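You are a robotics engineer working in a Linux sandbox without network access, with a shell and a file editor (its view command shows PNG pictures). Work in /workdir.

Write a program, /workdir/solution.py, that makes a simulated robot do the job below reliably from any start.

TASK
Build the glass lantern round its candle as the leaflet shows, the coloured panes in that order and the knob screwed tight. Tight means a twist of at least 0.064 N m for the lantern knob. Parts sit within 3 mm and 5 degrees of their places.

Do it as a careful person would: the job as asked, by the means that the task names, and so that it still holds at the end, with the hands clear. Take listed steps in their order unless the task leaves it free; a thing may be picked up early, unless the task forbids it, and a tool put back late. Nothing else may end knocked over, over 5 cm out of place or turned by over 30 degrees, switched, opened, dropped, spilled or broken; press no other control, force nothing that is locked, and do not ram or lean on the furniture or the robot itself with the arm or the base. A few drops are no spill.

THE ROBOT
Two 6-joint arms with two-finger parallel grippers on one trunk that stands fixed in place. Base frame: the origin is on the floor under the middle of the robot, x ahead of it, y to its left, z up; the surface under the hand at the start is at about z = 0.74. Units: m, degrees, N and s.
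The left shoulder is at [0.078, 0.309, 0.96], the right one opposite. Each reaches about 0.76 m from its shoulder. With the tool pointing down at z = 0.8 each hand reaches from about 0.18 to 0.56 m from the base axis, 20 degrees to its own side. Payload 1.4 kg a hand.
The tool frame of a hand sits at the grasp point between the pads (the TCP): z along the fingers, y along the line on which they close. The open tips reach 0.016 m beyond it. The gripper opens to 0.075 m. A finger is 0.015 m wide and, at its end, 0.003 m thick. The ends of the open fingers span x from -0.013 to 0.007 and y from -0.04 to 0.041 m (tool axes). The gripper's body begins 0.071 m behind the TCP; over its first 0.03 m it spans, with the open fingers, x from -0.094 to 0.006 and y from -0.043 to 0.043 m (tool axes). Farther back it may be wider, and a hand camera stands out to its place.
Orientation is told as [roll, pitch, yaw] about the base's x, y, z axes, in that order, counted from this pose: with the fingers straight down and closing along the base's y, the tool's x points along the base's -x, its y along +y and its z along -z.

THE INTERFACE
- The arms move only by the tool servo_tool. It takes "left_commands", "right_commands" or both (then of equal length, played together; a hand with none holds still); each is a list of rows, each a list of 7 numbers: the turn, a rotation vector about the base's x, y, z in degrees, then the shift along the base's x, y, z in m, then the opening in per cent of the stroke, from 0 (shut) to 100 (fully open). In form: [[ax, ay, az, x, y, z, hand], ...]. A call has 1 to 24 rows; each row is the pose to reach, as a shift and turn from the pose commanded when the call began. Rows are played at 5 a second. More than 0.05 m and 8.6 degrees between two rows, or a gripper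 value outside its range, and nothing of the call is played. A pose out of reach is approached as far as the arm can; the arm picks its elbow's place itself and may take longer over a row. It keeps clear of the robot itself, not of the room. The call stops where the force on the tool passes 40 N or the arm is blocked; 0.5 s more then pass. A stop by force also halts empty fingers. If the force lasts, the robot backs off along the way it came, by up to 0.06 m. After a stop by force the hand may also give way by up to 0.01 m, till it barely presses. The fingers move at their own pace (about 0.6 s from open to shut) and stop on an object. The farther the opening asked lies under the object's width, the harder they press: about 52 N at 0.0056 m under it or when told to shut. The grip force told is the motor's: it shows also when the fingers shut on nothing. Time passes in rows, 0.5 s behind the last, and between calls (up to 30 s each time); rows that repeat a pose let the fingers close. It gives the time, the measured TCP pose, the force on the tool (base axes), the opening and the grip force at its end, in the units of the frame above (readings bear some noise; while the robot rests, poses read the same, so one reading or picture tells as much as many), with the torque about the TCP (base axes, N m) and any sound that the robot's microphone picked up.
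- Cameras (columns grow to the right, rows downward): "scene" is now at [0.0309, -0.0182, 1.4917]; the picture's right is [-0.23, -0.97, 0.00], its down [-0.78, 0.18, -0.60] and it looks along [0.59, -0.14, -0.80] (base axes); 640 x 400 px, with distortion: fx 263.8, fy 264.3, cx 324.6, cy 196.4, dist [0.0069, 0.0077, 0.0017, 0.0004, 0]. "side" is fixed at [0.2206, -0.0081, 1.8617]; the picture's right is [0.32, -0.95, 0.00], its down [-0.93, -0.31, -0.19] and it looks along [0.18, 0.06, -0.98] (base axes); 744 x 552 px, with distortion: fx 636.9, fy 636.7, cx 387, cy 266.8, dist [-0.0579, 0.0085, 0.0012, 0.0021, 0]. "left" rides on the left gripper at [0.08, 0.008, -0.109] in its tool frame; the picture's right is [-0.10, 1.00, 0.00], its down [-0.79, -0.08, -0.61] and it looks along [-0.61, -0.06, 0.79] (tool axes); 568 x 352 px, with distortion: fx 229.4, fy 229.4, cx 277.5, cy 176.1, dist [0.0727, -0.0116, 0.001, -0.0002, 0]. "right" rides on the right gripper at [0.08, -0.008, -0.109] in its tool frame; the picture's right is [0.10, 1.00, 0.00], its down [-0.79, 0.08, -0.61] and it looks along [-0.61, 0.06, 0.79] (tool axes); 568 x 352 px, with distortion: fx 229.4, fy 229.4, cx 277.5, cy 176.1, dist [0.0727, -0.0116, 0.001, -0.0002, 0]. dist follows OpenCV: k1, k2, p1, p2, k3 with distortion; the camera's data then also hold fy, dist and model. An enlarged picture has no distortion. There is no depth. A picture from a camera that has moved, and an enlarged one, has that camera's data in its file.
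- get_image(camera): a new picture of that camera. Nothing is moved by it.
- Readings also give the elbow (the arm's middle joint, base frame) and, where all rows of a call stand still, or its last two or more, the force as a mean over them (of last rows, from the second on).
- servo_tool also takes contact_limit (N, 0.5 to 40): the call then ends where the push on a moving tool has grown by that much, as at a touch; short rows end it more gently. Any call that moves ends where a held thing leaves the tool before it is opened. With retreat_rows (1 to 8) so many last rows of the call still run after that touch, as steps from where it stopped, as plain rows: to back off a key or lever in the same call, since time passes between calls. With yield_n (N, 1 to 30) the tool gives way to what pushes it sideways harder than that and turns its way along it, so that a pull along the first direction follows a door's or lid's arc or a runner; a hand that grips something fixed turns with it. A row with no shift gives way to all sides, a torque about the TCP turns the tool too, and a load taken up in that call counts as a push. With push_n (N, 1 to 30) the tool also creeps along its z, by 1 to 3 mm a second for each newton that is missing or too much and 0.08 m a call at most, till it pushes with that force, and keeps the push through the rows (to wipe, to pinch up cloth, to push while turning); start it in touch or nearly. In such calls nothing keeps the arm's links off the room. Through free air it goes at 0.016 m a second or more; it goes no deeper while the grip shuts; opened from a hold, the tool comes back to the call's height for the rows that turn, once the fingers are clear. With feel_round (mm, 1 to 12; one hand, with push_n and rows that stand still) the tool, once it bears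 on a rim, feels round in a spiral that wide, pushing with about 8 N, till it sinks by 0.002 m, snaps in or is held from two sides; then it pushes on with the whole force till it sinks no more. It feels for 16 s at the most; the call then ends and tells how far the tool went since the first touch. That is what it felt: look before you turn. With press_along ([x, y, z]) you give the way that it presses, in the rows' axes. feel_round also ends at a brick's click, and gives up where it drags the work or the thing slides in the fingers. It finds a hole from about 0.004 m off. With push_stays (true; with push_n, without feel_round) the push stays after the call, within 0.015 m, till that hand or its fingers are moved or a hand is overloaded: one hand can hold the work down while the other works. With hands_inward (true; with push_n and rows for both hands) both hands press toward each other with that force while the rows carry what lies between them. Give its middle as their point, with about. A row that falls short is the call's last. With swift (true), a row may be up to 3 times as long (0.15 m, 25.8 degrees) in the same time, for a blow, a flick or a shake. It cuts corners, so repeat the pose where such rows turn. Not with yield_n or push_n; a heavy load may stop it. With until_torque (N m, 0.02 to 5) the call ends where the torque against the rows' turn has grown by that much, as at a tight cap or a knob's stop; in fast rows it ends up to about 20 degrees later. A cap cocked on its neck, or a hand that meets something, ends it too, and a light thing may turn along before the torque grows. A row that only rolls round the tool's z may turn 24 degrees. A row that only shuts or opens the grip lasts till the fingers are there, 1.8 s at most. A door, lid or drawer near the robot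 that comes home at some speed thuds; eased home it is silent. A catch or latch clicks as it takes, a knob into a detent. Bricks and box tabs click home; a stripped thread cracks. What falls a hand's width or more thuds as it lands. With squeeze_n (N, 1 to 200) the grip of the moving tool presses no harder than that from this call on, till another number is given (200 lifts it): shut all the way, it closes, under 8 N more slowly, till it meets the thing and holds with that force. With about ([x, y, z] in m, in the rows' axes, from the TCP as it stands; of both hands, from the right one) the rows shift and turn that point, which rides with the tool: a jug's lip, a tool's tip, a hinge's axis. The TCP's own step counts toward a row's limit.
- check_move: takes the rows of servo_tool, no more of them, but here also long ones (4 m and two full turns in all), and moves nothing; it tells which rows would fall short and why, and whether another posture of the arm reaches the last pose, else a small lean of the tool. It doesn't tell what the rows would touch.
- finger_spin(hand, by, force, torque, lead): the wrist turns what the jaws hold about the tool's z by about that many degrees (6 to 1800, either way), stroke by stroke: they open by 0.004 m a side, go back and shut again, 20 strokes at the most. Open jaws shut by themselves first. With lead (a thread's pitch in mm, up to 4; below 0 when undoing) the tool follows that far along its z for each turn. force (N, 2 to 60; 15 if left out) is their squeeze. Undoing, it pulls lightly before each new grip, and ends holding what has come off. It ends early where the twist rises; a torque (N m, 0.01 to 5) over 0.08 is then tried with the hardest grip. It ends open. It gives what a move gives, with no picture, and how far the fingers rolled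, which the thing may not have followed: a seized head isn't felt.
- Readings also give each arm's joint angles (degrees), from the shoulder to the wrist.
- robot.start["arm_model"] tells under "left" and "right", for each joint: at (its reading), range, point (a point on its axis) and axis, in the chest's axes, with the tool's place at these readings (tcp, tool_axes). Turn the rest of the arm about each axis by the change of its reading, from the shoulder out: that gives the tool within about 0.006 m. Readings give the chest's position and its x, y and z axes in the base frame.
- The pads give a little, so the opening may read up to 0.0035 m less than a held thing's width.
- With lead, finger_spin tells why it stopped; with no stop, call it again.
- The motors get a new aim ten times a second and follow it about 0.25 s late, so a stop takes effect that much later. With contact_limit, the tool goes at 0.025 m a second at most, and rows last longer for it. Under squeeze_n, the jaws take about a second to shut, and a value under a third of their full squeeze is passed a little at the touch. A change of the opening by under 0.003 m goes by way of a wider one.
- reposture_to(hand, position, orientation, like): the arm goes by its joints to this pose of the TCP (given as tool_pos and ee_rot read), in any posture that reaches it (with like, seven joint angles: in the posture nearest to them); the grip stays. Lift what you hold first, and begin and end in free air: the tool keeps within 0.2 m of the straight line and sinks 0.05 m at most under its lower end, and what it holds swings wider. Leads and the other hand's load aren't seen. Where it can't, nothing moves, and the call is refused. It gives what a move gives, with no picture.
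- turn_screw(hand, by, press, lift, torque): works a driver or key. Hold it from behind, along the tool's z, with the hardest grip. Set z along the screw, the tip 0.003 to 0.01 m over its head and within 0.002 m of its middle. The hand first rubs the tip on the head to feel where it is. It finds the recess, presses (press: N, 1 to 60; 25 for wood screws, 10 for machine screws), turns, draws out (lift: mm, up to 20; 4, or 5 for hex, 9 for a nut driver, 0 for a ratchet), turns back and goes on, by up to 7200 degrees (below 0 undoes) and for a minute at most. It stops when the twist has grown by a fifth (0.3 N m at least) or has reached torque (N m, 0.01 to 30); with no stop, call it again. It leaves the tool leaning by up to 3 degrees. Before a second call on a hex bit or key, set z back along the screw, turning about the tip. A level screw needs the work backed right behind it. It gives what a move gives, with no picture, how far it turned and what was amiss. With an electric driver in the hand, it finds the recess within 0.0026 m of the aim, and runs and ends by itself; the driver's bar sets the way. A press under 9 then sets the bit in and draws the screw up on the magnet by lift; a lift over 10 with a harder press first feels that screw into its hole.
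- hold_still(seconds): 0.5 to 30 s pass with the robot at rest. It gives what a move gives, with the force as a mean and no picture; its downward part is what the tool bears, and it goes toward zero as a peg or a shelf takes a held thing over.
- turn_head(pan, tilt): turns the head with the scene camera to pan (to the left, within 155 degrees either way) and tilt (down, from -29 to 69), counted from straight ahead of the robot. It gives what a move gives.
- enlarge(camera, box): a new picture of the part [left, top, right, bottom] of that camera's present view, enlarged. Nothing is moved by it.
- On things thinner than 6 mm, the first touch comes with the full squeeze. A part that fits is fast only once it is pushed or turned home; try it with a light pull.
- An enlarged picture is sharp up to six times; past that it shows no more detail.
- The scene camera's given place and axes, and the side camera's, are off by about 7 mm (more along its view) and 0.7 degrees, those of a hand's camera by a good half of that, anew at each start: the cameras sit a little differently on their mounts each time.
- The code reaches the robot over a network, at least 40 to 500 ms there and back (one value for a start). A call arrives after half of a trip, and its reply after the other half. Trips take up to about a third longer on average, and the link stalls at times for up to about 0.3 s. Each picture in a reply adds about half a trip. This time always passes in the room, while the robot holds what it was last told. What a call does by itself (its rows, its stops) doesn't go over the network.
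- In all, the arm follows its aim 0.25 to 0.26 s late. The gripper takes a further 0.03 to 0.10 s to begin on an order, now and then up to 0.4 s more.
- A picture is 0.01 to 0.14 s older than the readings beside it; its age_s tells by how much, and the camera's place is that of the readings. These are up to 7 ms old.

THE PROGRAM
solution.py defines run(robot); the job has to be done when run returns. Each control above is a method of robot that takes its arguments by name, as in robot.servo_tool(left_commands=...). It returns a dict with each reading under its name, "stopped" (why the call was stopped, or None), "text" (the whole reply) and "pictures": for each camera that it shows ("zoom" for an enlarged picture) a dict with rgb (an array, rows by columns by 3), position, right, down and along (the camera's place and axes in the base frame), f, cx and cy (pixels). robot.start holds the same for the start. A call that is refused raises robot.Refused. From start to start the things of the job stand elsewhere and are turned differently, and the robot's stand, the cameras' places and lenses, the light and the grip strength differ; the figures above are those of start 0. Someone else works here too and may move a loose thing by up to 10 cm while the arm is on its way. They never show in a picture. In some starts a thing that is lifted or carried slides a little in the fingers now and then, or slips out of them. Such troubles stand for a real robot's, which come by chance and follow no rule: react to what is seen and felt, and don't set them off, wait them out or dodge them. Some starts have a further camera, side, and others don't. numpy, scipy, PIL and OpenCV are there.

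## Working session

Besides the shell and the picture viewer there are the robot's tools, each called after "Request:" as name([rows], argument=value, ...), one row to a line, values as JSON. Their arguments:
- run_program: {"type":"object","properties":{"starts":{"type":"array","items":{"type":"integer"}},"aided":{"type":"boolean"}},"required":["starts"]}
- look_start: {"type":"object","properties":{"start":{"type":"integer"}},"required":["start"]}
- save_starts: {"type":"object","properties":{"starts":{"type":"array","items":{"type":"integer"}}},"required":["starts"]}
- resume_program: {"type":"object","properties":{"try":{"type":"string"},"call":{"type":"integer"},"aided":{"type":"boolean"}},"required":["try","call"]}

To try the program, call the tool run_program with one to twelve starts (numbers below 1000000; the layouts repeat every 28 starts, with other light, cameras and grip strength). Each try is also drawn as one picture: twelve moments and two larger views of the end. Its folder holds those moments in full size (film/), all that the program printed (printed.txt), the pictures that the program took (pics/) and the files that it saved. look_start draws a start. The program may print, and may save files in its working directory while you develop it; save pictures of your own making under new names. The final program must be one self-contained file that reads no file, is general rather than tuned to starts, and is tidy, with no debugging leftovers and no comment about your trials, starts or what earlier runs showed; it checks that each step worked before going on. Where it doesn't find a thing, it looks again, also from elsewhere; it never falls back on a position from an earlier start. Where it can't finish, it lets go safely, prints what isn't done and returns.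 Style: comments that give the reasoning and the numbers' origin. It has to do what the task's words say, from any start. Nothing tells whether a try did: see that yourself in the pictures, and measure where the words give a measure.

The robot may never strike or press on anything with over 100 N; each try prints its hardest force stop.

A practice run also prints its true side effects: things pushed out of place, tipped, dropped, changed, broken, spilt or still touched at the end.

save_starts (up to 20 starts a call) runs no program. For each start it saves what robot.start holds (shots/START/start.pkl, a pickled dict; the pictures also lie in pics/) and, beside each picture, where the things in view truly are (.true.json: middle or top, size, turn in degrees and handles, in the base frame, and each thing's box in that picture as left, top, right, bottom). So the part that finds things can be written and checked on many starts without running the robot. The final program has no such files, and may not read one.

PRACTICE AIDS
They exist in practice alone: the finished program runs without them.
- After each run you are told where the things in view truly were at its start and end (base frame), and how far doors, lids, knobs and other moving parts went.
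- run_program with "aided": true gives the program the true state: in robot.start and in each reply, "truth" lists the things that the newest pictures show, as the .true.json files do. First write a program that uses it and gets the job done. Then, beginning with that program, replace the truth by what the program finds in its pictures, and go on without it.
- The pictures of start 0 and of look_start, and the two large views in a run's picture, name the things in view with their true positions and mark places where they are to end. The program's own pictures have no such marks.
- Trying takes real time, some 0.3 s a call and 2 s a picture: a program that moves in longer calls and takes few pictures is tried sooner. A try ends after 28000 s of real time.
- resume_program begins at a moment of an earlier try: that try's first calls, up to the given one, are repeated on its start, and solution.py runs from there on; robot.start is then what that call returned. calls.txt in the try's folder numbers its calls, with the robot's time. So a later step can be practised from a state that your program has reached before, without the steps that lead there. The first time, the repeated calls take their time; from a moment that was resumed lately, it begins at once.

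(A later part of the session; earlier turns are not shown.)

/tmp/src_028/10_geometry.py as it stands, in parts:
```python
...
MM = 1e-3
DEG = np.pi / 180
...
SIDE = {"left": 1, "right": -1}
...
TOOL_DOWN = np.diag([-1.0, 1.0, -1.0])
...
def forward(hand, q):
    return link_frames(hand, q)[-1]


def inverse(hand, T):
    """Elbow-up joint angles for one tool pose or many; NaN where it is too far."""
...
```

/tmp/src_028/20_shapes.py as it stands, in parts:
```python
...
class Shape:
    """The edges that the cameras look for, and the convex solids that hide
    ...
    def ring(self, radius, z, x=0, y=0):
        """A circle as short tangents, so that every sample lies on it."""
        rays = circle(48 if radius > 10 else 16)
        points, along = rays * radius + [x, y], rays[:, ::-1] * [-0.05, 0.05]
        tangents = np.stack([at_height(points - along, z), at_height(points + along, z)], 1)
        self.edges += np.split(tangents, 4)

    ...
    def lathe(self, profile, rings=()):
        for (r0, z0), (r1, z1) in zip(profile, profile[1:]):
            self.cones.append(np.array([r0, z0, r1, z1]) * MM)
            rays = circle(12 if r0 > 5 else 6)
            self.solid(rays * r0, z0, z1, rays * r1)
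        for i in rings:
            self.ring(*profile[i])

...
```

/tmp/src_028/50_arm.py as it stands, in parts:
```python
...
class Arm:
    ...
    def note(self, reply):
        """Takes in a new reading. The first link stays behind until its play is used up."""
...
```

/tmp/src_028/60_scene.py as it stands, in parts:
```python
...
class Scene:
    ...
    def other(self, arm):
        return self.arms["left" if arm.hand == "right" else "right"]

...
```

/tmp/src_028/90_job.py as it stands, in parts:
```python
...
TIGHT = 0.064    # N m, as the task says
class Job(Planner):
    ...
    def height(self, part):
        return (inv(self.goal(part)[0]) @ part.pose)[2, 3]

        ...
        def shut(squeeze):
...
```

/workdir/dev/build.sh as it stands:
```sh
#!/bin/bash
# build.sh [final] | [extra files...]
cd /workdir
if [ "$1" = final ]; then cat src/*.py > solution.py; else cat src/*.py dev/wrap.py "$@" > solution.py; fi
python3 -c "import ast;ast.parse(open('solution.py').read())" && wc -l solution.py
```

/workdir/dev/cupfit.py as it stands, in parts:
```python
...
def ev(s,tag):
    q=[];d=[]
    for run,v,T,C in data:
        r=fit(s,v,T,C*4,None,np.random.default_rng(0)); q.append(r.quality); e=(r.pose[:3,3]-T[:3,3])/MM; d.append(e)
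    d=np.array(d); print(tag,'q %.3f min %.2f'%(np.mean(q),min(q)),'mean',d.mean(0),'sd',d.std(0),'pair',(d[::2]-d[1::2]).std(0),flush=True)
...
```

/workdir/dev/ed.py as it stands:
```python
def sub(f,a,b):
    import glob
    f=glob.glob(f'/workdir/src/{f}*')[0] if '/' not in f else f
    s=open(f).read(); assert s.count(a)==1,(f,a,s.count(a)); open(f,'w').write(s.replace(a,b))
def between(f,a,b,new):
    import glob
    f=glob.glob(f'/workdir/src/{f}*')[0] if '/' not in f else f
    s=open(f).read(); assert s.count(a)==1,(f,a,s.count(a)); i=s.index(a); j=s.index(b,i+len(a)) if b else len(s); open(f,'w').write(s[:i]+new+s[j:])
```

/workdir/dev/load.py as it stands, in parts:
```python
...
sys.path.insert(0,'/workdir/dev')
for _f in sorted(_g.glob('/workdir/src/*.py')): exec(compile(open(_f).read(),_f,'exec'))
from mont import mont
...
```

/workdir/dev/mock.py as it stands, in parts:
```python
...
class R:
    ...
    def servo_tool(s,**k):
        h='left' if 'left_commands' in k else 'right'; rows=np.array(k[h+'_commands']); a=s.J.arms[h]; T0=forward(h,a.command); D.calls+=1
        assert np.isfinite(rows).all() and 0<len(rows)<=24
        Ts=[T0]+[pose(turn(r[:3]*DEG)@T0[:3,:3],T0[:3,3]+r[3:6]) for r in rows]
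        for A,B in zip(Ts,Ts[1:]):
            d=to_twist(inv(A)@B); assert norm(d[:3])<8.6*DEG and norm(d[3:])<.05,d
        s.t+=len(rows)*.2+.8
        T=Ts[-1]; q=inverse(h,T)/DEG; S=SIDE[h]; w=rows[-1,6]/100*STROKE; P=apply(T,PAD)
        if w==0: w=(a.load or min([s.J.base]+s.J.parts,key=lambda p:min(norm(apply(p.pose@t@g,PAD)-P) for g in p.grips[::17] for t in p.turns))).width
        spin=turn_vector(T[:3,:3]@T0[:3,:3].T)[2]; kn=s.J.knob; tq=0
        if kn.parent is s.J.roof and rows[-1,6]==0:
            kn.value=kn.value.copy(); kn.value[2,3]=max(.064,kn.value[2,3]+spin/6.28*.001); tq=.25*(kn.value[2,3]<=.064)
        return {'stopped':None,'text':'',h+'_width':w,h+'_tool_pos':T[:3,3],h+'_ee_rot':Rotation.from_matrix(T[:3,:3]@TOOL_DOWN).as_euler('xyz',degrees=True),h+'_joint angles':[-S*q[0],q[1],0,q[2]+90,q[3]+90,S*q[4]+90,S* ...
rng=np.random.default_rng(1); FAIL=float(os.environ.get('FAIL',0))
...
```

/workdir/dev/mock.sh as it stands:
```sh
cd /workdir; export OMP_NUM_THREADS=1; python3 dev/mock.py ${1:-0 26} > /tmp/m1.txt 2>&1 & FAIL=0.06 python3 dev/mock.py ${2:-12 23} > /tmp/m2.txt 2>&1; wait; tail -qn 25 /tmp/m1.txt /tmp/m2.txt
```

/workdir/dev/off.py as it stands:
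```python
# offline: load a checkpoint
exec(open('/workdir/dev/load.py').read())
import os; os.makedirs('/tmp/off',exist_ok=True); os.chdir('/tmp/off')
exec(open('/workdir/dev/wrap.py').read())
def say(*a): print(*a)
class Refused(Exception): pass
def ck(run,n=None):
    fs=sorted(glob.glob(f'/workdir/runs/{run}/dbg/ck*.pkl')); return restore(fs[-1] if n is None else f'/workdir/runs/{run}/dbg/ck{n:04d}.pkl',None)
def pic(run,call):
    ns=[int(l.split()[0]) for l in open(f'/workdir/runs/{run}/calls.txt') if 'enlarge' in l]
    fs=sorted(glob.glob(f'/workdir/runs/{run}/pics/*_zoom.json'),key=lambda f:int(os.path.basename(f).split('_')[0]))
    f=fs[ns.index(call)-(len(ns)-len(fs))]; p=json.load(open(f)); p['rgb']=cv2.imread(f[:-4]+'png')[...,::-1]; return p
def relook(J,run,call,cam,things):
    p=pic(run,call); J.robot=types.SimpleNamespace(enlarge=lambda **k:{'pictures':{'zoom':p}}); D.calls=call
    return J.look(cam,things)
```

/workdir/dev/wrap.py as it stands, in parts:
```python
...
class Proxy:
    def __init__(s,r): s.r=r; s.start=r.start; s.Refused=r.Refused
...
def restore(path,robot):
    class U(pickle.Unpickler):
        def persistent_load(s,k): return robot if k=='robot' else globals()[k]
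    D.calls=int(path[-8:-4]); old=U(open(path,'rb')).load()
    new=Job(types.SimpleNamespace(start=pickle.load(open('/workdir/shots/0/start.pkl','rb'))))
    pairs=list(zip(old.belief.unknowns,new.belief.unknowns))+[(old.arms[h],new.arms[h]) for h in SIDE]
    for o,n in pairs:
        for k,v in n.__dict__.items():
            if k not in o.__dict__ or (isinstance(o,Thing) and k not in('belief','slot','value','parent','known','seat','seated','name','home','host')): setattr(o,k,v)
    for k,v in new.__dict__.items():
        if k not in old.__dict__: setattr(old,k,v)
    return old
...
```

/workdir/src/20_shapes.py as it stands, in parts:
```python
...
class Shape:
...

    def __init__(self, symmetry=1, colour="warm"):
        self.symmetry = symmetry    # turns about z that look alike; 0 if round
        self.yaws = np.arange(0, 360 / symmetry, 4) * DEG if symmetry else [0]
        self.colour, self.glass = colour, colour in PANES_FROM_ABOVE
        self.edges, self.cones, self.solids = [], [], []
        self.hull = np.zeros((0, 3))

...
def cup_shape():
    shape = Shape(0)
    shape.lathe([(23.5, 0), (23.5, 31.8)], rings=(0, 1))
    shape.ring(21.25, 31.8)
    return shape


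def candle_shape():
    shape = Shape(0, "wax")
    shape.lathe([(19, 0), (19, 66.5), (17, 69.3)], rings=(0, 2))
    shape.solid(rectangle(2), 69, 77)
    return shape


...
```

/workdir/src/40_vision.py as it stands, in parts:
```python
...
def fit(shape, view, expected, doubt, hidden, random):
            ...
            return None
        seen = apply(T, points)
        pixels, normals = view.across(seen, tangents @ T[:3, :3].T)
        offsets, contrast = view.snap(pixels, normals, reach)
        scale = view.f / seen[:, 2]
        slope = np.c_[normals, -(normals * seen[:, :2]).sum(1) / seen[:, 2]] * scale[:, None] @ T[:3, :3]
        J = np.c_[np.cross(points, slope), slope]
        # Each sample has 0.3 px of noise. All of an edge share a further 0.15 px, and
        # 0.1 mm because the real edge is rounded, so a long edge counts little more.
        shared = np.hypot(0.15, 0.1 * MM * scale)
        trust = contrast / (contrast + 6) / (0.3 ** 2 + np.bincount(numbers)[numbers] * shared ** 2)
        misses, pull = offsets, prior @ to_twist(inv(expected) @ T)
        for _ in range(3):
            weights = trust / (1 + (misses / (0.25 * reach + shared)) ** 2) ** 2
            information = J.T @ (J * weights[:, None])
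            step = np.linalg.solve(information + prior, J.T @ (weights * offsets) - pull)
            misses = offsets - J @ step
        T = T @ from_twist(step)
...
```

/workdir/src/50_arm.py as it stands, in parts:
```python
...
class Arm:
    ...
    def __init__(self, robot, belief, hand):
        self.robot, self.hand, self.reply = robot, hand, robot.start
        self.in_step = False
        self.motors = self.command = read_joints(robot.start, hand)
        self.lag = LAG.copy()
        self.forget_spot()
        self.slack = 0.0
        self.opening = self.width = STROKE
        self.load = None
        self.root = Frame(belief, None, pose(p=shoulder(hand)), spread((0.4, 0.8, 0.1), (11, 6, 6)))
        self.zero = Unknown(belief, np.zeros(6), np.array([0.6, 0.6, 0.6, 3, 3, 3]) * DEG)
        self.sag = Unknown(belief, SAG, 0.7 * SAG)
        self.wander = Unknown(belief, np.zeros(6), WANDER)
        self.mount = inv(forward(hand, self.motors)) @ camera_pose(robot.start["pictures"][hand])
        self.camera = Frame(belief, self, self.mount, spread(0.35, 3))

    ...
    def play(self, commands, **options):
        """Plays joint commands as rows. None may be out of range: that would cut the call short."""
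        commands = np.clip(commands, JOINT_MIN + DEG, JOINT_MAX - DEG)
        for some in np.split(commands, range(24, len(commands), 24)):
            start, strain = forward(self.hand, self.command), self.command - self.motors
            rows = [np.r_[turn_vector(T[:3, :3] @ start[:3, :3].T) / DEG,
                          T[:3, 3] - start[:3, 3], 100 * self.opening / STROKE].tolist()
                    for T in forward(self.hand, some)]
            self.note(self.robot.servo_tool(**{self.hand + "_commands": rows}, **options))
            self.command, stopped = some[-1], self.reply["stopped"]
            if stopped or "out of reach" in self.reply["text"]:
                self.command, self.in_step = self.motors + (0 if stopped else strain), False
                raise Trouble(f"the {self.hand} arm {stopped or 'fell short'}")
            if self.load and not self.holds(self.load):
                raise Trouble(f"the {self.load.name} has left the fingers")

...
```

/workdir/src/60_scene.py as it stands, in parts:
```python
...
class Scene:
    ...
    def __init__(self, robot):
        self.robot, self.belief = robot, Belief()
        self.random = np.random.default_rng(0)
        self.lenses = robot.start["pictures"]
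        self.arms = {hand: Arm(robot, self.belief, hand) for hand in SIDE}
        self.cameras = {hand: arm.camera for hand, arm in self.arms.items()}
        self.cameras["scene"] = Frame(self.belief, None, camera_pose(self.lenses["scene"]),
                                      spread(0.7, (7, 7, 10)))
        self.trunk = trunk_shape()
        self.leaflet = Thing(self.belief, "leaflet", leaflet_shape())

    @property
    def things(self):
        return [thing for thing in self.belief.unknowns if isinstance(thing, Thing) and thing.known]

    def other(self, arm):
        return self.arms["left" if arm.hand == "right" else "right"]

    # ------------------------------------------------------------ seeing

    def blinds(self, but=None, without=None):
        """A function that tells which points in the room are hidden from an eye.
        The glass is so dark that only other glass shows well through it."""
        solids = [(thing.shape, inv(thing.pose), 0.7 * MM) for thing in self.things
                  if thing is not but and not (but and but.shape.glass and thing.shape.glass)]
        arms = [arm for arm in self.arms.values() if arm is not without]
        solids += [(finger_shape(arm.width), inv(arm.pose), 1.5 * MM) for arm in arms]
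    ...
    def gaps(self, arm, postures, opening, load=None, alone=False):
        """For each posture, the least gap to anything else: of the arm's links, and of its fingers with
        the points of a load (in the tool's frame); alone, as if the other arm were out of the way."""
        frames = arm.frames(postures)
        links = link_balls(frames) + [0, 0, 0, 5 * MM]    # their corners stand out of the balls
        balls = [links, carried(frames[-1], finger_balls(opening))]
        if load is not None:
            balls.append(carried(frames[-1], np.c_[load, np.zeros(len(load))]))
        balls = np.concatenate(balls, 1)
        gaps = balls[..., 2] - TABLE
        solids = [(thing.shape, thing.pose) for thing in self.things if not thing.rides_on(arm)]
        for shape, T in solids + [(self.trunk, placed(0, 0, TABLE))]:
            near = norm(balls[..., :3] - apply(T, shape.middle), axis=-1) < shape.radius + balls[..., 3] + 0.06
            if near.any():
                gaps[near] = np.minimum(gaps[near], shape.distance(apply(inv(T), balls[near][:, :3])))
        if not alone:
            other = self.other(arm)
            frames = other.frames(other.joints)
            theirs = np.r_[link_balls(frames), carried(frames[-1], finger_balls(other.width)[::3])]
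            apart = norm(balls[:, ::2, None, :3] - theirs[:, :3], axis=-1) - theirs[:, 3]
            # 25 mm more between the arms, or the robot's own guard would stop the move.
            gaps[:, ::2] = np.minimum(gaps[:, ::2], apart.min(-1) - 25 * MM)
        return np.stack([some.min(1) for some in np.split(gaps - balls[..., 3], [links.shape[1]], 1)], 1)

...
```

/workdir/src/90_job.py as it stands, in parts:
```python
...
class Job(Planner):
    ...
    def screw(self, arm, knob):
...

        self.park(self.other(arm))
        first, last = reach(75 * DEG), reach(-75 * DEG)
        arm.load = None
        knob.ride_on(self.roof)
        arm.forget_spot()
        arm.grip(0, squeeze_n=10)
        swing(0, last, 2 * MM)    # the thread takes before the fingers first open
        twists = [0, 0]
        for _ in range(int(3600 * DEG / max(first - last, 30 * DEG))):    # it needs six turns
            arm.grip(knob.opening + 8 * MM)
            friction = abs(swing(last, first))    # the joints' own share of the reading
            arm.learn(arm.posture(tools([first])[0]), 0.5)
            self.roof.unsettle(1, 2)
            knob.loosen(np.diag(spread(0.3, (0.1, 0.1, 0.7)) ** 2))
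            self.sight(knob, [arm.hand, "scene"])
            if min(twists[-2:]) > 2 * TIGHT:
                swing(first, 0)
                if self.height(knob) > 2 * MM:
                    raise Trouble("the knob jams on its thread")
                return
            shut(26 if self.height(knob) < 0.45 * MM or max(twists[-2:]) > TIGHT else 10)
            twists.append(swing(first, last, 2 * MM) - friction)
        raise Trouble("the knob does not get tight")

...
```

View /workdir/view/m.png

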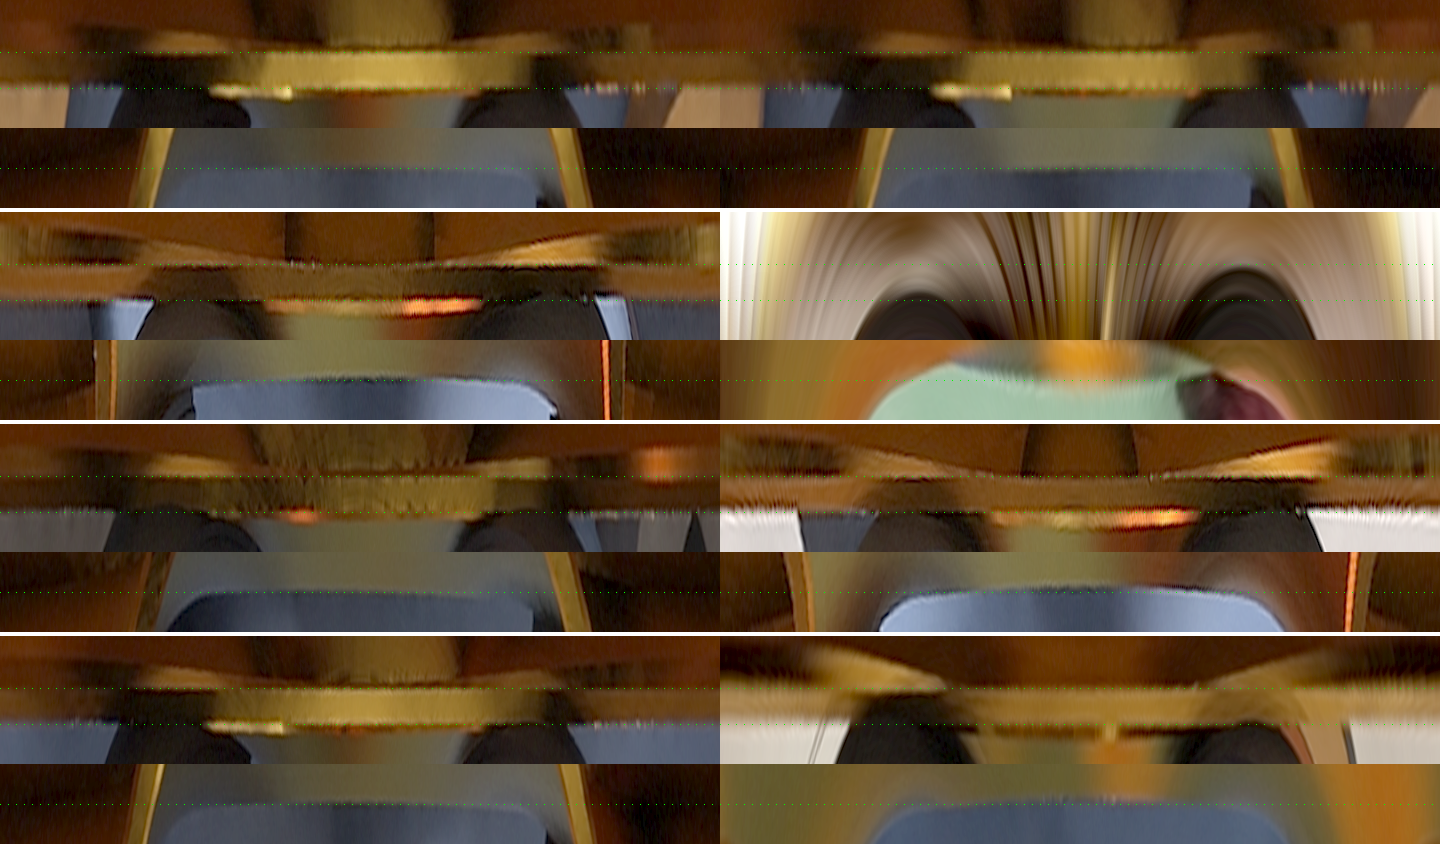

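```bash
cd /workdir; cat > /tmp/e.py <<'E'
exec(open('/workdir/dev/ed.py').read())
sub('20','''    def __init__(self, symmetry=1, colour="warm"):
        self.symmetry = symmetry    # turns about z that look alike; 0 if round
''','''    def __init__(self, symmetry=1, colour="warm", bevel=0.1):
        self.symmetry = symmetry    # turns about z that look alike; 0 if round
        self.bevel = bevel * MM     # how far an edge may seem off because it isn't sharp
''')
sub('40','''        # 0.1 mm because the real edge is rounded, so a long edge counts little more.
        shared = np.hypot(0.15, 0.1 * MM * scale)''','''        # its bevel, so a long edge counts little more than a short one.
        shared = np.hypot(0.15, shape.bevel * scale)''')
# both arms take in every reply
sub('50','''            self.note(self.robot.servo_tool(**{self.hand + "_commands": rows}, **options))
''','''            reply = self.robot.servo_tool(**{self.hand + "_commands": rows}, **options)
            for arm in (self, self.other):    # a waiting arm creeps by up to 2 mm a minute
                arm.note(reply)
''')
sub('50','''        self.in_step = False
        self.motors''','''        self.other = None
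        self.in_step = False
        self.motors''')
between('60','    def other(self, arm):','    # ------------------------------------------------------------ seeing','')
sub('60','''        self.cameras = {hand''','''        self.arms["right"].other, self.arms["left"].other = self.arms["left"], self.arms["right"]
        self.cameras = {hand''')
import glob,re
for f in glob.glob('/workdir/src/*'):
    s=open(f).read(); open(f,'w').write(s.replace('self.other(arm)','arm.other'))
sub('90','''        twists = [0, 0]
''','''        twists, squeeze = [0, 0], 10
''')
sub('90','''            shut(26 if self.height(knob) < 0.45 * MM or max(twists[-2:]) > TIGHT else 10)
''','''            down = self.height(knob) < 0.45 * MM or max(twists[-2:]) > TIGHT
            squeeze = min(max(squeeze + 3 * (twists[-1] < 2 * TIGHT), 26), 40) if down else 10
            shut(squeeze)
''')
sub('/workdir/dev/wrap.py','''    for k,v in new.__dict__.items():
        if k not in old''','''    old.arms['left'].other,old.arms['right'].other=old.arms['right'],old.arms['left']
    for k,v in new.__dict__.items():
        if k not in old''')
sub('/workdir/dev/mock.py',"""        return {'stopped':None,'text':'',h+'_width':w,h+'_tool_pos':T[:3,3],h+'_ee_rot':Rotation.from_matrix(T[:3,:3]@TOOL_DOWN).as_euler('xyz',degrees=True),h+'_joint angles':[-S*q[0],q[1],0,q[2]+90,q[3]+90,S*q[4]+90,S*q[5]],h+'_ft_force':[0,0,0],h+'_ft_torque':[0,0,tq]}""",
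"""        def rd(h,T,w):
            q=inverse(h,T)/DEG; S=SIDE[h]
            return {h+'_width':w,h+'_tool_pos':T[:3,3],h+'_ee_rot':Rotation.from_matrix(T[:3,:3]@TOOL_DOWN).as_euler('xyz',degrees=True),h+'_joint angles':[-S*q[0],q[1],0,q[2]+90,q[3]+90,S*q[4]+90,S*q[5]],h+'_ft_force':[0,0,0],h+'_ft_torque':[0,0,tq]}
        return {'stopped':None,'text':'',**rd(h,T,w),**rd(a.other.hand,forward(a.other.hand,a.other.motors),a.other.width)}""")
E
python3 /tmp/e.py; cat > /tmp/k.py <<'E'
__name__='x'
exec(open('/workdir/dev/cupfit.py').read())
for b,zf,zt,ri in ((.3,0,31.8,21.25),(.2,.7,31.6,21),(.3,.7,31.6,21),(.4,.7,31.6,21),(.3,0,31.6,21),(.3,0,31.6,20.8),(.3,1,31.6,20.8)):
    s=Shape(0,bevel=b); s.lathe([(23.5,zf),(23.5,zt)],rings=(0,1)); s.ring(ri,zt+.2); ev(s,(b,zf,zt,ri))
E
OMP_NUM_THREADS=1 python3 /tmp/k.py; python3 - <<'E'
import re,glob,collections,numpy as np
q=collections.defaultdict(list);j=collections.Counter()
for f in glob.glob('/workdir/runs/028*/log.txt'):
    if 'start23' in f: continue
    for a,n,v in re.findall(r'(JUMP-)?([a-z_]+)\d?:(\d\.\d+)/',open(f).read()):
        n=n.split('_')[-1] or 'post'
        if a: j[n]+=1
        else: q[n].append(float(v))
for n in q: print(n,len(q[n]),'jumps',j[n],np.percentile(q[n],[5,25,50,75]))
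E
```

```text
(0.3, 0, 31.8, 21.25) q 0.958 min 0.88 mean [-0.1  -0.05  0.4 ] sd [0.91 0.44 0.56] pair [0.12 0.58 0.36]
(0.2, 0.7, 31.6, 21) q 0.943 min 0.85 mean [-0.11  0.04 -0.51] sd [0.91 0.49 0.78] pair [0.11 0.63 0.71]
(0.3, 0.7, 31.6, 21) q 0.960 min 0.90 mean [-0.1   0.06 -0.53] sd [0.9  0.43 0.62] pair [0.11 0.59 0.42]
(0.4, 0.7, 31.6, 21) q 0.967 min 0.90 mean [-0.1   0.05 -0.49] sd [0.89 0.43 0.55] pair [0.11 0.58 0.36]
(0.3, 0, 31.6, 21) q 0.958 min 0.91 mean [-0.12  0.14 -0.06] sd [0.91 0.43 0.68] pair [0.15 0.59 0.51]
(0.3, 0, 31.6, 20.8) q 0.958 min 0.91 mean [-0.11  0.17 -0.08] sd [0.91 0.46 0.72] pair [0.14 0.61 0.57]
(0.3, 1, 31.6, 20.8) q 0.959 min 0.91 mean [-0.1  -0.05 -0.64] sd [0.9  0.52 0.8 ] pair [0.12 0.7  0.86]
roof 709 jumps 14 [0.87 0.9  0.93 0.96]
base 1504 jumps 51 [0.91 0.99 1.   1.  ]
holder 173 jumps 17 [0.496 0.96  0.99  1.   ]
candle 185 jumps 26 [0.74 0.89 0.94 0.98]
cup 247 jumps 28 [0.783 0.88  0.92  0.95 ]
knob 517 jumps 9 [0.54 0.73 0.82 0.89]
pane 747 jumps 63 [0.653 0.96  0.99  1.   ]
post 1539 jumps 78 [0.74 0.94 0.98 1.  ]
```

```bash
cd /workdir; cat > /tmp/e.py <<'E'
exec(open('/workdir/dev/ed.py').read())
sub('20','''    shape = Shape(0)
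    shape.lathe([(23.5, 0), (23.5, 31.8)], rings=(0, 1))
    shape.ring(21.25, 31.8)''','''    shape = Shape(0, bevel=0.35)
    shape.lathe([(23.5, 0), (23.5, 31.7)], rings=(0, 1))
    shape.ring(21.1, 31.8)''')
sub('20','Shape(0, "wax")','Shape(0, "wax", bevel=0.25)')
E
python3 /tmp/e.py; dev/build.sh; bash dev/mock.sh 26 12; df -h /workdir | tail -1; du -sh runs
```

```text
2230 solution.py
The lantern is built and its knob is tight.
26 calls 244 t 753 cpu 27
At the cup: the base does not follow the hand.
At the yellow pane: the yellow pane is not where it was.
At the yellow pane: the yellow pane is not where it was.
At the roof: the roof is not where it was.
The lantern is built and its knob is tight.
12 calls 287 t 855 cpu 26
/dev/vda        252G  9.4G   72G  12% /
7.8G	runs
```

Request:
run_program(starts=[113,115,116,118,119,121,125,127,128])

```text
start 113: the program ran to its end; ended at 1284 s after 740 calls; force stops 0; side effects: none; picture: runs/029_start113/film.png
truly, at the start (base frame, m): lantern base middle [0.423, -0.025, 0.753], turned 12.0 degrees; grooved post middle [0.386, 0.303, 0.824], turned -92.0 degrees; grooved post middle [0.384, 0.249, 0.824], turned -92.0 degrees; grooved post middle [0.382, 0.195, 0.824], turned -92.0 degrees; grooved post middle [0.38, 0.141, 0.824], turned -92.0 degrees; red glass pane middle [0.53, 0.206, 0.809], turned -11.0 degrees; yellow glass pane middle [0.546, 0.285, 0.809], turned -11.0 degrees; green glass pane middle [0.522, 0.165, 0.809], turned -11.0 degrees; blue glass pane middle [0.538, 0.243, 0.809], turned -11.0 degrees; brass candle cup middle [0.368, -0.228, 0.756], turned 92.0 degrees; cream pillar candle middle [0.567, 0.069, 0.778], turned 85.0 degrees; lantern roof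 middle [0.508, -0.274, 0.776], turned 23.0 degrees; lantern knob middle [0.371, -0.153, 0.754], turned -124.0 degrees; post holder middle [0.383, 0.222, 0.752], turned -92.0 degrees; red centring cap middle [0.524, 0.65, 0.747], turned -90.0 degrees; pink face cloth middle [0.43, -0.489, 0.757], its own corners [[0.424, -0.398, 0.743], [0.391, -0.513, 0.743], [0.5, -0.517, 0.753], [0.522, -0.401, 0.743]], 42% lying open
truly, at the end (base frame, m): lantern base middle [0.387, 0.017, 0.753], turned 2.0 degrees; grooved post middle [0.331, 0.07, 0.826], turned -89.0 degrees; grooved post middle [0.443, -0.037, 0.826], turned -88.0 degrees; grooved post middle [0.333, -0.04, 0.826], turned -178.0 degrees; grooved post middle [0.441, 0.073, 0.826], turned -88.0 degrees; red glass pane middle [0.386, 0.072, 0.827], turned 1.0 degrees; yellow glass pane middle [0.332, 0.015, 0.827], turned -89.0 degrees; green glass pane middle [0.388, -0.038, 0.827], turned 1.0 degrees; blue glass pane middle [0.442, 0.017, 0.827], turned -89.0 degrees; brass candle cup middle [0.387, 0.017, 0.766], turned 154.0 degrees; cream pillar candle middle [0.387, 0.017, 0.793], turned 63.0 degrees; lantern roof middle [0.387, 0.017, 0.928], turned 1.0 degrees; lantern knob middle [0.387, 0.017, 0.969], turned -81.0 degrees; purple votive candle middle [0.374, -0.64, 0.774], turned -90.0 degrees; purple votive candle middle [0.374, -0.715, 0.774], turned -90.0 degrees; pink face cloth middle [0.43, -0.489, 0.757], its own corners [[0.424, -0.398, 0.743], [0.391, -0.513, 0.743], [0.5, -0.517, 0.753], [0.522, -0.401, 0.743]], 42% lying open
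At the candle: something has been moved.
The lantern is built and its knob is tight.

start 115: the program ran to its end; ended at 1392 s after 697 calls; force stops 0; side effects: none; picture: runs/029_start115/film.png
truly, at the start (base frame, m): lantern base middle [0.4, -0.035, 0.753], turned -80.0 degrees; grooved post middle [0.309, 0.279, 0.824], turned -80.0 degrees; grooved post middle [0.319, 0.226, 0.824], turned -80.0 degrees; grooved post middle [0.329, 0.173, 0.824], turned -80.0 degrees; grooved post middle [0.338, 0.119, 0.824], turned -80.0 degrees; red glass pane middle [0.509, 0.188, 0.809], turned 38.0 degrees; yellow glass pane middle [0.46, 0.251, 0.809], turned 38.0 degrees; green glass pane middle [0.535, 0.155, 0.809], turned 38.0 degrees; blue glass pane middle [0.486, 0.218, 0.809], turned 38.0 degrees; brass candle cup middle [0.252, -0.06, 0.756], turned -13.0 degrees; cream pillar candle middle [0.257, 0.049, 0.778], turned -114.0 degrees; lantern roof middle [0.534, -0.22, 0.776], turned 92.0 degrees; lantern knob middle [0.401, -0.178, 0.754], turned -121.0 degrees; red centring cap middle [0.424, 0.65, 0.747], turned -90.0 degrees; post holder middle [0.324, 0.199, 0.752], turned -80.0 degrees; green centring cap middle [0.504, 0.65, 0.747], turned -90.0 degrees
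truly, at the end (base frame, m): lantern base middle [0.369, -0.009, 0.753], turned -92.0 degrees; grooved post middle [0.312, -0.062, 0.826], turned 178.0 degrees; grooved post middle [0.426, 0.044, 0.826], turned -92.0 degrees; grooved post middle [0.316, 0.048, 0.826], turned -92.0 degrees; grooved post middle [0.422, -0.066, 0.826], turned 178.0 degrees; red glass pane middle [0.367, -0.064, 0.827], turned -3.0 degrees; yellow glass pane middle [0.424, -0.011, 0.827], turned -92.0 degrees; green glass pane middle [0.371, 0.046, 0.827], turned -3.0 degrees; blue glass pane middle [0.314, -0.006, 0.827], turned -93.0 degrees; brass candle cup middle [0.368, -0.008, 0.766], turned 17.0 degrees; cream pillar candle middle [0.369, -0.008, 0.793], turned -83.0 degrees; lantern roof middle [0.369, -0.009, 0.927], turned 87.0 degrees; lantern knob middle [0.369, -0.009, 0.969], turned -37.0 degrees; purple votive candle middle [0.274, -0.64, 0.774], turned -90.0 degrees; pink face cloth middle [0.33, -0.489, 0.757], its own corners [[0.324, -0.398, 0.743], [0.291, -0.513, 0.743], [0.4, -0.517, 0.753], [0.422, -0.401, 0.743]], 42% lying open; purple votive candle middle [0.274, -0.715, 0.774], turned -90.0 degrees
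The lantern is built and its knob is tight.

start 116: the program ran to its end; ended at 1582 s after 752 calls; force stops 0; side effects: none; picture: runs/029_start116/film.png
truly, at the start (base frame, m): lantern base middle [0.484, 0.106, 0.753], turned -96.0 degrees; grooved post middle [0.332, 0.376, 0.824], turned -92.0 degrees; grooved post middle [0.33, 0.322, 0.824], turned -92.0 degrees; grooved post middle [0.329, 0.268, 0.824], turned -92.0 degrees; grooved post middle [0.327, 0.214, 0.824], turned -92.0 degrees; red glass pane middle [0.485, 0.277, 0.809], turned -5.0 degrees; yellow glass pane middle [0.492, 0.357, 0.809], turned -5.0 degrees; green glass pane middle [0.481, 0.236, 0.809], turned -5.0 degrees; blue glass pane middle [0.488, 0.315, 0.809], turned -5.0 degrees; brass candle cup middle [0.35, 0.145, 0.756], turned 173.0 degrees; cream pillar candle middle [0.325, -0.222, 0.778], turned -162.0 degrees; lantern roof middle [0.513, -0.113, 0.776], turned 19.0 degrees; lantern knob middle [0.319, -0.155, 0.754], turned -167.0 degrees; post holder middle [0.33, 0.295, 0.752], turned -92.0 degrees; pane holder middle [0.487, 0.296, 0.754], turned -95.0 degrees
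truly, at the end (base frame, m): lantern base middle [0.4, 0.042, 0.753], turned -73.0 degrees; grooved post middle [0.437, 0.11, 0.826], turned -73.0 degrees; grooved post middle [0.469, 0.005, 0.826], turned -163.0 degrees; grooved post middle [0.364, -0.027, 0.826], turned -163.0 degrees; grooved post middle [0.332, 0.079, 0.826], turned -163.0 degrees; red glass pane middle [0.453, 0.057, 0.827], turned -74.0 degrees; yellow glass pane middle [0.385, 0.095, 0.827], turned 16.0 degrees; green glass pane middle [0.347, 0.027, 0.827], turned -74.0 degrees; blue glass pane middle [0.415, -0.011, 0.827], turned 16.0 degrees; brass candle cup middle [0.401, 0.043, 0.766], turned -117.0 degrees; cream pillar candle middle [0.401, 0.044, 0.793], turned -162.0 degrees; lantern roof middle [0.4, 0.042, 0.928], turned 16.0 degrees; lantern knob middle [0.4, 0.042, 0.969], turned -87.0 degrees; purple votive candle middle [0.324, -0.59, 0.774], turned -90.0 degrees; purple votive candle middle [0.324, -0.665, 0.774], turned -90.0 degrees; pink face cloth middle [0.38, -0.438, 0.757], its own corners [[0.374, -0.348, 0.743], [0.342, -0.463, 0.743], [0.45, -0.467, 0.753], [0.472, -0.351, 0.743]], 42% lying open
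At the candle: the right arm stopped in row 12 (right hand): the held thing left the tool; the commanded pose is now the measured one.
The lantern is built and its knob is tight.

start 118: the program ran to its end; ended at 1241 s after 711 calls; force stops 0; side effects: none; picture: runs/029_start118/film.png
truly, at the start (base frame, m): lantern base middle [0.445, 0.04, 0.753], turned 117.0 degrees; grooved post middle [0.374, 0.336, 0.824], turned -123.0 degrees; grooved post middle [0.345, 0.291, 0.824], turned -123.0 degrees; grooved post middle [0.315, 0.245, 0.824], turned -123.0 degrees; grooved post middle [0.285, 0.2, 0.824], turned -123.0 degrees; red glass pane middle [0.509, 0.244, 0.809], turned -3.0 degrees; yellow glass pane middle [0.513, 0.324, 0.809], turned -3.0 degrees; green glass pane middle [0.506, 0.202, 0.809], turned -3.0 degrees; blue glass pane middle [0.511, 0.282, 0.809], turned -3.0 degrees; brass candle cup middle [0.339, -0.153, 0.756], turned -6.0 degrees; cream pillar candle middle [0.287, 0.02, 0.778], turned 79.0 degrees; lantern roof middle [0.506, -0.188, 0.776], turned -49.0 degrees; lantern knob middle [0.278, -0.19, 0.754], turned 31.0 degrees; post holder middle [0.33, 0.268, 0.752], turned -123.0 degrees; red centring cap middle [0.424, 0.7, 0.747], turned -90.0 degrees; pane holder middle [0.51, 0.263, 0.754], turned -93.0 degrees
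truly, at the end (base frame, m): lantern base middle [0.365, 0.085, 0.753], turned 118.0 degrees; grooved post middle [0.388, 0.159, 0.826], turned -152.0 degrees; grooved post middle [0.342, 0.011, 0.826], turned -152.0 degrees; grooved post middle [0.439, 0.062, 0.826], turned -152.0 degrees; grooved post middle [0.29, 0.108, 0.826], turned -152.0 degrees; red glass pane middle [0.316, 0.059, 0.827], turned -63.0 degrees; yellow glass pane middle [0.39, 0.036, 0.827], turned 27.0 degrees; green glass pane middle [0.413, 0.111, 0.827], turned -63.0 degrees; blue glass pane middle [0.34, 0.134, 0.827], turned 27.0 degrees; brass candle cup middle [0.365, 0.086, 0.766], turned 107.0 degrees; cream pillar candle middle [0.365, 0.087, 0.793], turned 115.0 degrees; lantern roof middle [0.365, 0.085, 0.928], turned -63.0 degrees; lantern knob middle [0.365, 0.085, 0.969], turned 124.0 degrees; purple votive candle middle [0.274, -0.59, 0.774], turned -90.0 degrees; purple votive candle middle [0.274, -0.665, 0.774], turned -90.0 degrees; pink face cloth middle [0.33, -0.439, 0.757], its own corners [[0.324, -0.348, 0.743], [0.292, -0.463, 0.743], [0.4, -0.467, 0.753], [0.422, -0.351, 0.743]], 42% lying open
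At the cup: the right arm stopped in row 6 (right hand): the held thing left the tool; the commanded pose is now the measured one.
The lantern is built and its knob is tight.

start 119: the program ran to its end; ended at 1533 s after 709 calls; force stops 0; side effects: none; picture: runs/029_start119/film.png
truly, at the start (base frame, m): lantern base middle [0.523, 0.053, 0.753], turned -84.0 degrees; grooved post middle [0.351, 0.323, 0.824], turned -88.0 degrees; grooved post middle [0.353, 0.269, 0.824], turned -88.0 degrees; grooved post middle [0.355, 0.215, 0.824], turned -88.0 degrees; grooved post middle [0.357, 0.161, 0.824], turned -88.0 degrees; red glass pane middle [0.566, 0.243, 0.809], turned 11.0 degrees; yellow glass pane middle [0.551, 0.321, 0.809], turned 11.0 degrees; green glass pane middle [0.574, 0.202, 0.809], turned 11.0 degrees; blue glass pane middle [0.559, 0.28, 0.809], turned 11.0 degrees; brass candle cup middle [0.35, -0.034, 0.756], turned -161.0 degrees; cream pillar candle middle [0.287, -0.236, 0.778], turned -172.0 degrees; lantern roof middle [0.51, -0.187, 0.776], turned 179.0 degrees; lantern knob middle [0.375, -0.184, 0.754], turned 139.0 degrees; post holder middle [0.354, 0.242, 0.752], turned -88.0 degrees; pane holder middle [0.562, 0.261, 0.754], turned -79.0 degrees
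truly, at the end (base frame, m): lantern base middle [0.445, 0.053, 0.753], turned -79.0 degrees; grooved post middle [0.402, -0.012, 0.826], turned -170.0 degrees; grooved post middle [0.51, 0.009, 0.826], turned 11.0 degrees; grooved post middle [0.489, 0.117, 0.826], turned -79.0 degrees; grooved post middle [0.381, 0.096, 0.826], turned -79.0 degrees; red glass pane middle [0.436, 0.107, 0.827], turned 10.0 degrees; yellow glass pane middle [0.391, 0.042, 0.827], turned -80.0 degrees; green glass pane middle [0.455, -0.001, 0.827], turned 10.0 degrees; blue glass pane middle [0.499, 0.062, 0.827], turned -80.0 degrees; brass candle cup middle [0.446, 0.053, 0.766], turned -132.0 degrees; cream pillar candle middle [0.446, 0.054, 0.793], turned 166.0 degrees; lantern roof middle [0.445, 0.053, 0.927], turned -170.0 degrees; lantern knob middle [0.445, 0.053, 0.969], turned -134.0 degrees; purple votive candle middle [0.324, -0.64, 0.774], turned -90.0 degrees; pink face cloth middle [0.38, -0.488, 0.757], its own corners [[0.374, -0.398, 0.743], [0.342, -0.513, 0.743], [0.45, -0.517, 0.753], [0.472, -0.401, 0.743]], 42% lying open; purple votive candle middle [0.324, -0.715, 0.774], turned -90.0 degrees
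The lantern is built and its knob is tight.

start 121: the program ran to its end; ended at 1370 s after 762 calls; force stops 0; side effects: none; picture: runs/029_start121/film.png
truly, at the start (base frame, m): lantern base middle [0.539, -0.095, 0.753], turned 155.0 degrees; grooved post middle [0.31, 0.174, 0.824], turned -79.0 degrees; grooved post middle [0.32, 0.12, 0.824], turned -79.0 degrees; grooved post middle [0.33, 0.067, 0.824], turned -79.0 degrees; grooved post middle [0.339, 0.014, 0.824], turned -79.0 degrees; red glass pane middle [0.499, 0.132, 0.809], turned 31.0 degrees; yellow glass pane middle [0.458, 0.201, 0.809], turned 31.0 degrees; green glass pane middle [0.52, 0.096, 0.809], turned 31.0 degrees; blue glass pane middle [0.479, 0.165, 0.809], turned 31.0 degrees; brass candle cup middle [0.377, -0.102, 0.756], turned -173.0 degrees; cream pillar candle middle [0.301, -0.373, 0.778], turned -60.0 degrees; lantern roof middle [0.523, -0.361, 0.776], turned -102.0 degrees; lantern knob middle [0.326, -0.213, 0.754], turned 81.0 degrees; red centring cap middle [0.474, 0.55, 0.747], turned -90.0 degrees; post holder middle [0.325, 0.094, 0.752], turned -79.0 degrees; blue centring cap middle [0.474, 0.635, 0.747], turned -90.0 degrees
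truly, at the end (base frame, m): lantern base middle [0.413, -0.103, 0.753], turned 179.0 degrees; grooved post middle [0.36, -0.046, 0.826], turned 179.0 degrees; grooved post middle [0.47, -0.049, 0.826], turned 179.0 degrees; grooved post middle [0.357, -0.156, 0.826], turned -92.0 degrees; grooved post middle [0.467, -0.159, 0.826], turned -92.0 degrees; red glass pane middle [0.416, -0.047, 0.827], turned -2.0 degrees; yellow glass pane middle [0.358, -0.101, 0.827], turned -92.0 degrees; green glass pane middle [0.412, -0.158, 0.827], turned -2.0 degrees; blue glass pane middle [0.468, -0.104, 0.827], turned 88.0 degrees; brass candle cup middle [0.412, -0.103, 0.766], turned -179.0 degrees; cream pillar candle middle [0.412, -0.102, 0.793], turned 20.0 degrees; lantern roof middle [0.413, -0.102, 0.928], turned -92.0 degrees; lantern knob middle [0.413, -0.102, 0.969], turned 96.0 degrees; pink face cloth middle [0.38, -0.589, 0.757], its own corners [[0.374, -0.498, 0.743], [0.341, -0.613, 0.743], [0.45, -0.617, 0.753], [0.472, -0.501, 0.743]], 42% lying open; purple votive candle middle [0.324, -0.74, 0.774], turned -90.0 degrees; red centring cap middle [0.474, 0.55, 0.747], turned -90.0 degrees
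At the knob: the knob is not where it was.
The lantern is built and its knob is tight.

start 125: the program ran to its end; ended at 1411 s after 796 calls; force stops 0; side effects: none; picture: runs/029_start125/film.png
truly, at the start (base frame, m): lantern base middle [0.503, 0.103, 0.753], turned -77.0 degrees; grooved post middle [0.37, 0.299, 0.824], turned -94.0 degrees; grooved post middle [0.367, 0.245, 0.824], turned -94.0 degrees; grooved post middle [0.363, 0.192, 0.824], turned -94.0 degrees; grooved post middle [0.359, 0.138, 0.824], turned -94.0 degrees; red glass pane middle [0.576, 0.288, 0.809], turned 9.0 degrees; yellow glass pane middle [0.563, 0.366, 0.809], turned 9.0 degrees; green glass pane middle [0.583, 0.246, 0.809], turned 9.0 degrees; blue glass pane middle [0.57, 0.325, 0.809], turned 9.0 degrees; brass candle cup middle [0.29, 0.205, 0.756], turned 2.0 degrees; cream pillar candle middle [0.304, -0.147, 0.778], turned -98.0 degrees; lantern roof middle [0.478, -0.085, 0.776], turned -2.0 degrees; lantern knob middle [0.359, -0.007, 0.754], turned -46.0 degrees; post holder middle [0.365, 0.219, 0.752], turned -94.0 degrees; pane holder middle [0.573, 0.306, 0.754], turned -81.0 degrees; pink face cloth middle [0.38, -0.388, 0.757], its own corners [[0.374, -0.298, 0.743], [0.342, -0.413, 0.743], [0.45, -0.417, 0.753], [0.472, -0.301, 0.743]], 42% lying open
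truly, at the end (base frame, m): lantern base middle [0.498, 0.1, 0.753], turned -66.0 degrees; grooved post middle [0.525, 0.173, 0.826], turned -66.0 degrees; grooved post middle [0.47, 0.028, 0.826], turned -156.0 degrees; grooved post middle [0.57, 0.072, 0.826], turned -66.0 degrees; grooved post middle [0.425, 0.128, 0.826], turned -156.0 degrees; red glass pane middle [0.447, 0.078, 0.827], turned -67.0 degrees; yellow glass pane middle [0.52, 0.05, 0.827], turned 23.0 degrees; green glass pane middle [0.548, 0.123, 0.827], turned -67.0 degrees; blue glass pane middle [0.475, 0.151, 0.827], turned 23.0 degrees; brass candle cup middle [0.499, 0.099, 0.766], turned 36.0 degrees; cream pillar candle middle [0.499, 0.099, 0.793], turned -88.0 degrees; lantern roof middle [0.498, 0.1, 0.928], turned -157.0 degrees; lantern knob middle [0.498, 0.1, 0.969], turned -60.0 degrees; purple votive candle middle [0.324, -0.54, 0.774], turned -90.0 degrees; purple votive candle middle [0.324, -0.615, 0.774], turned -90.0 degrees; pink face cloth middle [0.38, -0.388, 0.757], its own corners [[0.374, -0.298, 0.743], [0.342, -0.413, 0.743], [0.45, -0.417, 0.753], [0.472, -0.301, 0.743]], 42% lying open
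At the post 2: something has been moved.
At the knob: the roof has come off its pins.
The lantern is built and its knob is tight.

start 127: the program ran to its end; ended at 1370 s after 673 calls; force stops 0; side effects: none; picture: runs/029_start127/film.png
truly, at the start (base frame, m): lantern base middle [0.47, 0.117, 0.753], turned -120.0 degrees; grooved post middle [0.309, 0.41, 0.824], turned -87.0 degrees; grooved post middle [0.312, 0.356, 0.824], turned -87.0 degrees; grooved post middle [0.314, 0.302, 0.824], turned -87.0 degrees; grooved post middle [0.317, 0.248, 0.824], turned -87.0 degrees; red glass pane middle [0.48, 0.318, 0.809], turned 2.0 degrees; yellow glass pane middle [0.477, 0.398, 0.809], turned 2.0 degrees; green glass pane middle [0.481, 0.276, 0.809], turned 2.0 degrees; blue glass pane middle [0.478, 0.356, 0.809], turned 2.0 degrees; brass candle cup middle [0.254, 0.019, 0.756], turned 176.0 degrees; cream pillar candle middle [0.303, 0.098, 0.778], turned 68.0 degrees; lantern roof middle [0.489, -0.103, 0.776], turned 105.0 degrees; lantern knob middle [0.309, -0.06, 0.754], turned 54.0 degrees; post holder middle [0.313, 0.329, 0.752], turned -87.0 degrees; pane holder middle [0.479, 0.337, 0.754], turned -88.0 degrees; pink face cloth middle [0.33, -0.389, 0.757], its own corners [[0.324, -0.298, 0.743], [0.292, -0.413, 0.743], [0.4, -0.417, 0.753], [0.422, -0.301, 0.743]], 42% lying open
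truly, at the end (base frame, m): lantern base middle [0.407, 0.129, 0.753], turned -154.0 degrees; grooved post middle [0.381, 0.056, 0.826], turned -154.0 degrees; grooved post middle [0.48, 0.103, 0.826], turned -154.0 degrees; grooved post middle [0.433, 0.203, 0.826], turned -64.0 degrees; grooved post middle [0.333, 0.155, 0.826], turned -154.0 degrees; red glass pane middle [0.431, 0.08, 0.827], turned 25.0 degrees; yellow glass pane middle [0.457, 0.152, 0.827], turned -65.0 degrees; green glass pane middle [0.384, 0.179, 0.827], turned 25.0 degrees; blue glass pane middle [0.357, 0.105, 0.827], turned -65.0 degrees; brass candle cup middle [0.406, 0.129, 0.766], turned -129.0 degrees; cream pillar candle middle [0.407, 0.129, 0.793], turned 109.0 degrees; lantern roof middle [0.407, 0.129, 0.928], turned 115.0 degrees; lantern knob middle [0.407, 0.129, 0.969], turned 144.0 degrees; purple votive candle middle [0.274, -0.54, 0.774], turned -90.0 degrees; purple votive candle middle [0.274, -0.615, 0.774], turned -90.0 degrees; pink face cloth middle [0.33, -0.389, 0.757], its own corners [[0.324, -0.298, 0.743], [0.292, -0.413, 0.743], [0.4, -0.417, 0.753], [0.422, -0.301, 0.743]], 42% lying open
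The lantern is built and its knob is tight.

start 128: the program ran to its end; ended at 1211 s after 646 calls; force stops 0; side effects: none; picture: runs/029_start128/film.png
truly, at the start (base frame, m): lantern base middle [0.533, 0.048, 0.753], turned -103.0 degrees; grooved post middle [0.392, 0.276, 0.824], turned -98.0 degrees; grooved post middle [0.384, 0.223, 0.824], turned -98.0 degrees; grooved post middle [0.376, 0.17, 0.824], turned -98.0 degrees; grooved post middle [0.368, 0.116, 0.824], turned -98.0 degrees; red glass pane middle [0.589, 0.243, 0.809], turned -1.0 degrees; yellow glass pane middle [0.591, 0.323, 0.809], turned -1.0 degrees; green glass pane middle [0.589, 0.201, 0.809], turned -1.0 degrees; blue glass pane middle [0.59, 0.281, 0.809], turned -1.0 degrees; brass candle cup middle [0.421, -0.103, 0.756], turned 163.0 degrees; cream pillar candle middle [0.347, 0.007, 0.778], turned 56.0 degrees; lantern roof middle [0.598, -0.163, 0.776], turned 29.0 degrees; lantern knob middle [0.452, -0.207, 0.754], turned 33.0 degrees; post holder middle [0.38, 0.196, 0.752], turned -98.0 degrees; pane holder middle [0.59, 0.262, 0.754], turned -91.0 degrees; pink face cloth middle [0.43, -0.489, 0.757], its own corners [[0.424, -0.398, 0.743], [0.391, -0.513, 0.743], [0.5, -0.517, 0.753], [0.522, -0.401, 0.743]], 42% lying open
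truly, at the end (base frame, m): lantern base middle [0.375, 0.009, 0.753], turned -91.0 degrees; grooved post middle [0.319, -0.045, 0.826], turned 179.0 degrees; grooved post middle [0.321, 0.065, 0.826], turned -91.0 degrees; grooved post middle [0.431, 0.063, 0.826], turned -92.0 degrees; grooved post middle [0.429, -0.047, 0.826], turned -91.0 degrees; red glass pane middle [0.588, 0.244, 0.809], turned -2.0 degrees; yellow glass pane middle [0.321, 0.009, 0.827], turned -91.0 degrees; green glass pane middle [0.374, -0.045, 0.827], turned -1.0 degrees; blue glass pane middle [0.43, 0.007, 0.827], turned -91.0 degrees; brass candle cup middle [0.376, 0.01, 0.766], turned 161.0 degrees; cream pillar candle middle [0.375, 0.01, 0.793], turned 54.0 degrees; lantern roof middle [0.598, -0.163, 0.776], turned 29.0 degrees; lantern knob middle [0.452, -0.207, 0.754], turned 33.0 degrees; purple votive candle middle [0.374, -0.64, 0.774], turned -90.0 degrees; pink face cloth middle [0.43, -0.489, 0.757], its own corners [[0.424, -0.398, 0.743], [0.391, -0.513, 0.743], [0.5, -0.517, 0.753], [0.522, -0.401, 0.743]], 42% lying open; purple votive candle middle [0.374, -0.715, 0.774], turned -90.0 degrees
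At the yellow pane: the yellow pane does not sit right.
At the yellow pane: the yellow pane is not where it was.
At the yellow pane: the yellow pane is not where it was.
At the yellow pane: the yellow pane is not where it was.
At the yellow pane: the yellow pane is not where it was.
At the yellow pane: the yellow pane is not where it was.
At the yellow pane: the yellow pane is not where it was.
At the yellow pane: the yellow pane is not where it was.
At the yellow pane: the yellow pane is not where it was.
At the yellow pane: the yellow pane is not where it was.
Giving up: the yellow pane could not be fitted.
Not fitted: yellow pane, red pane, roof, knob.
```

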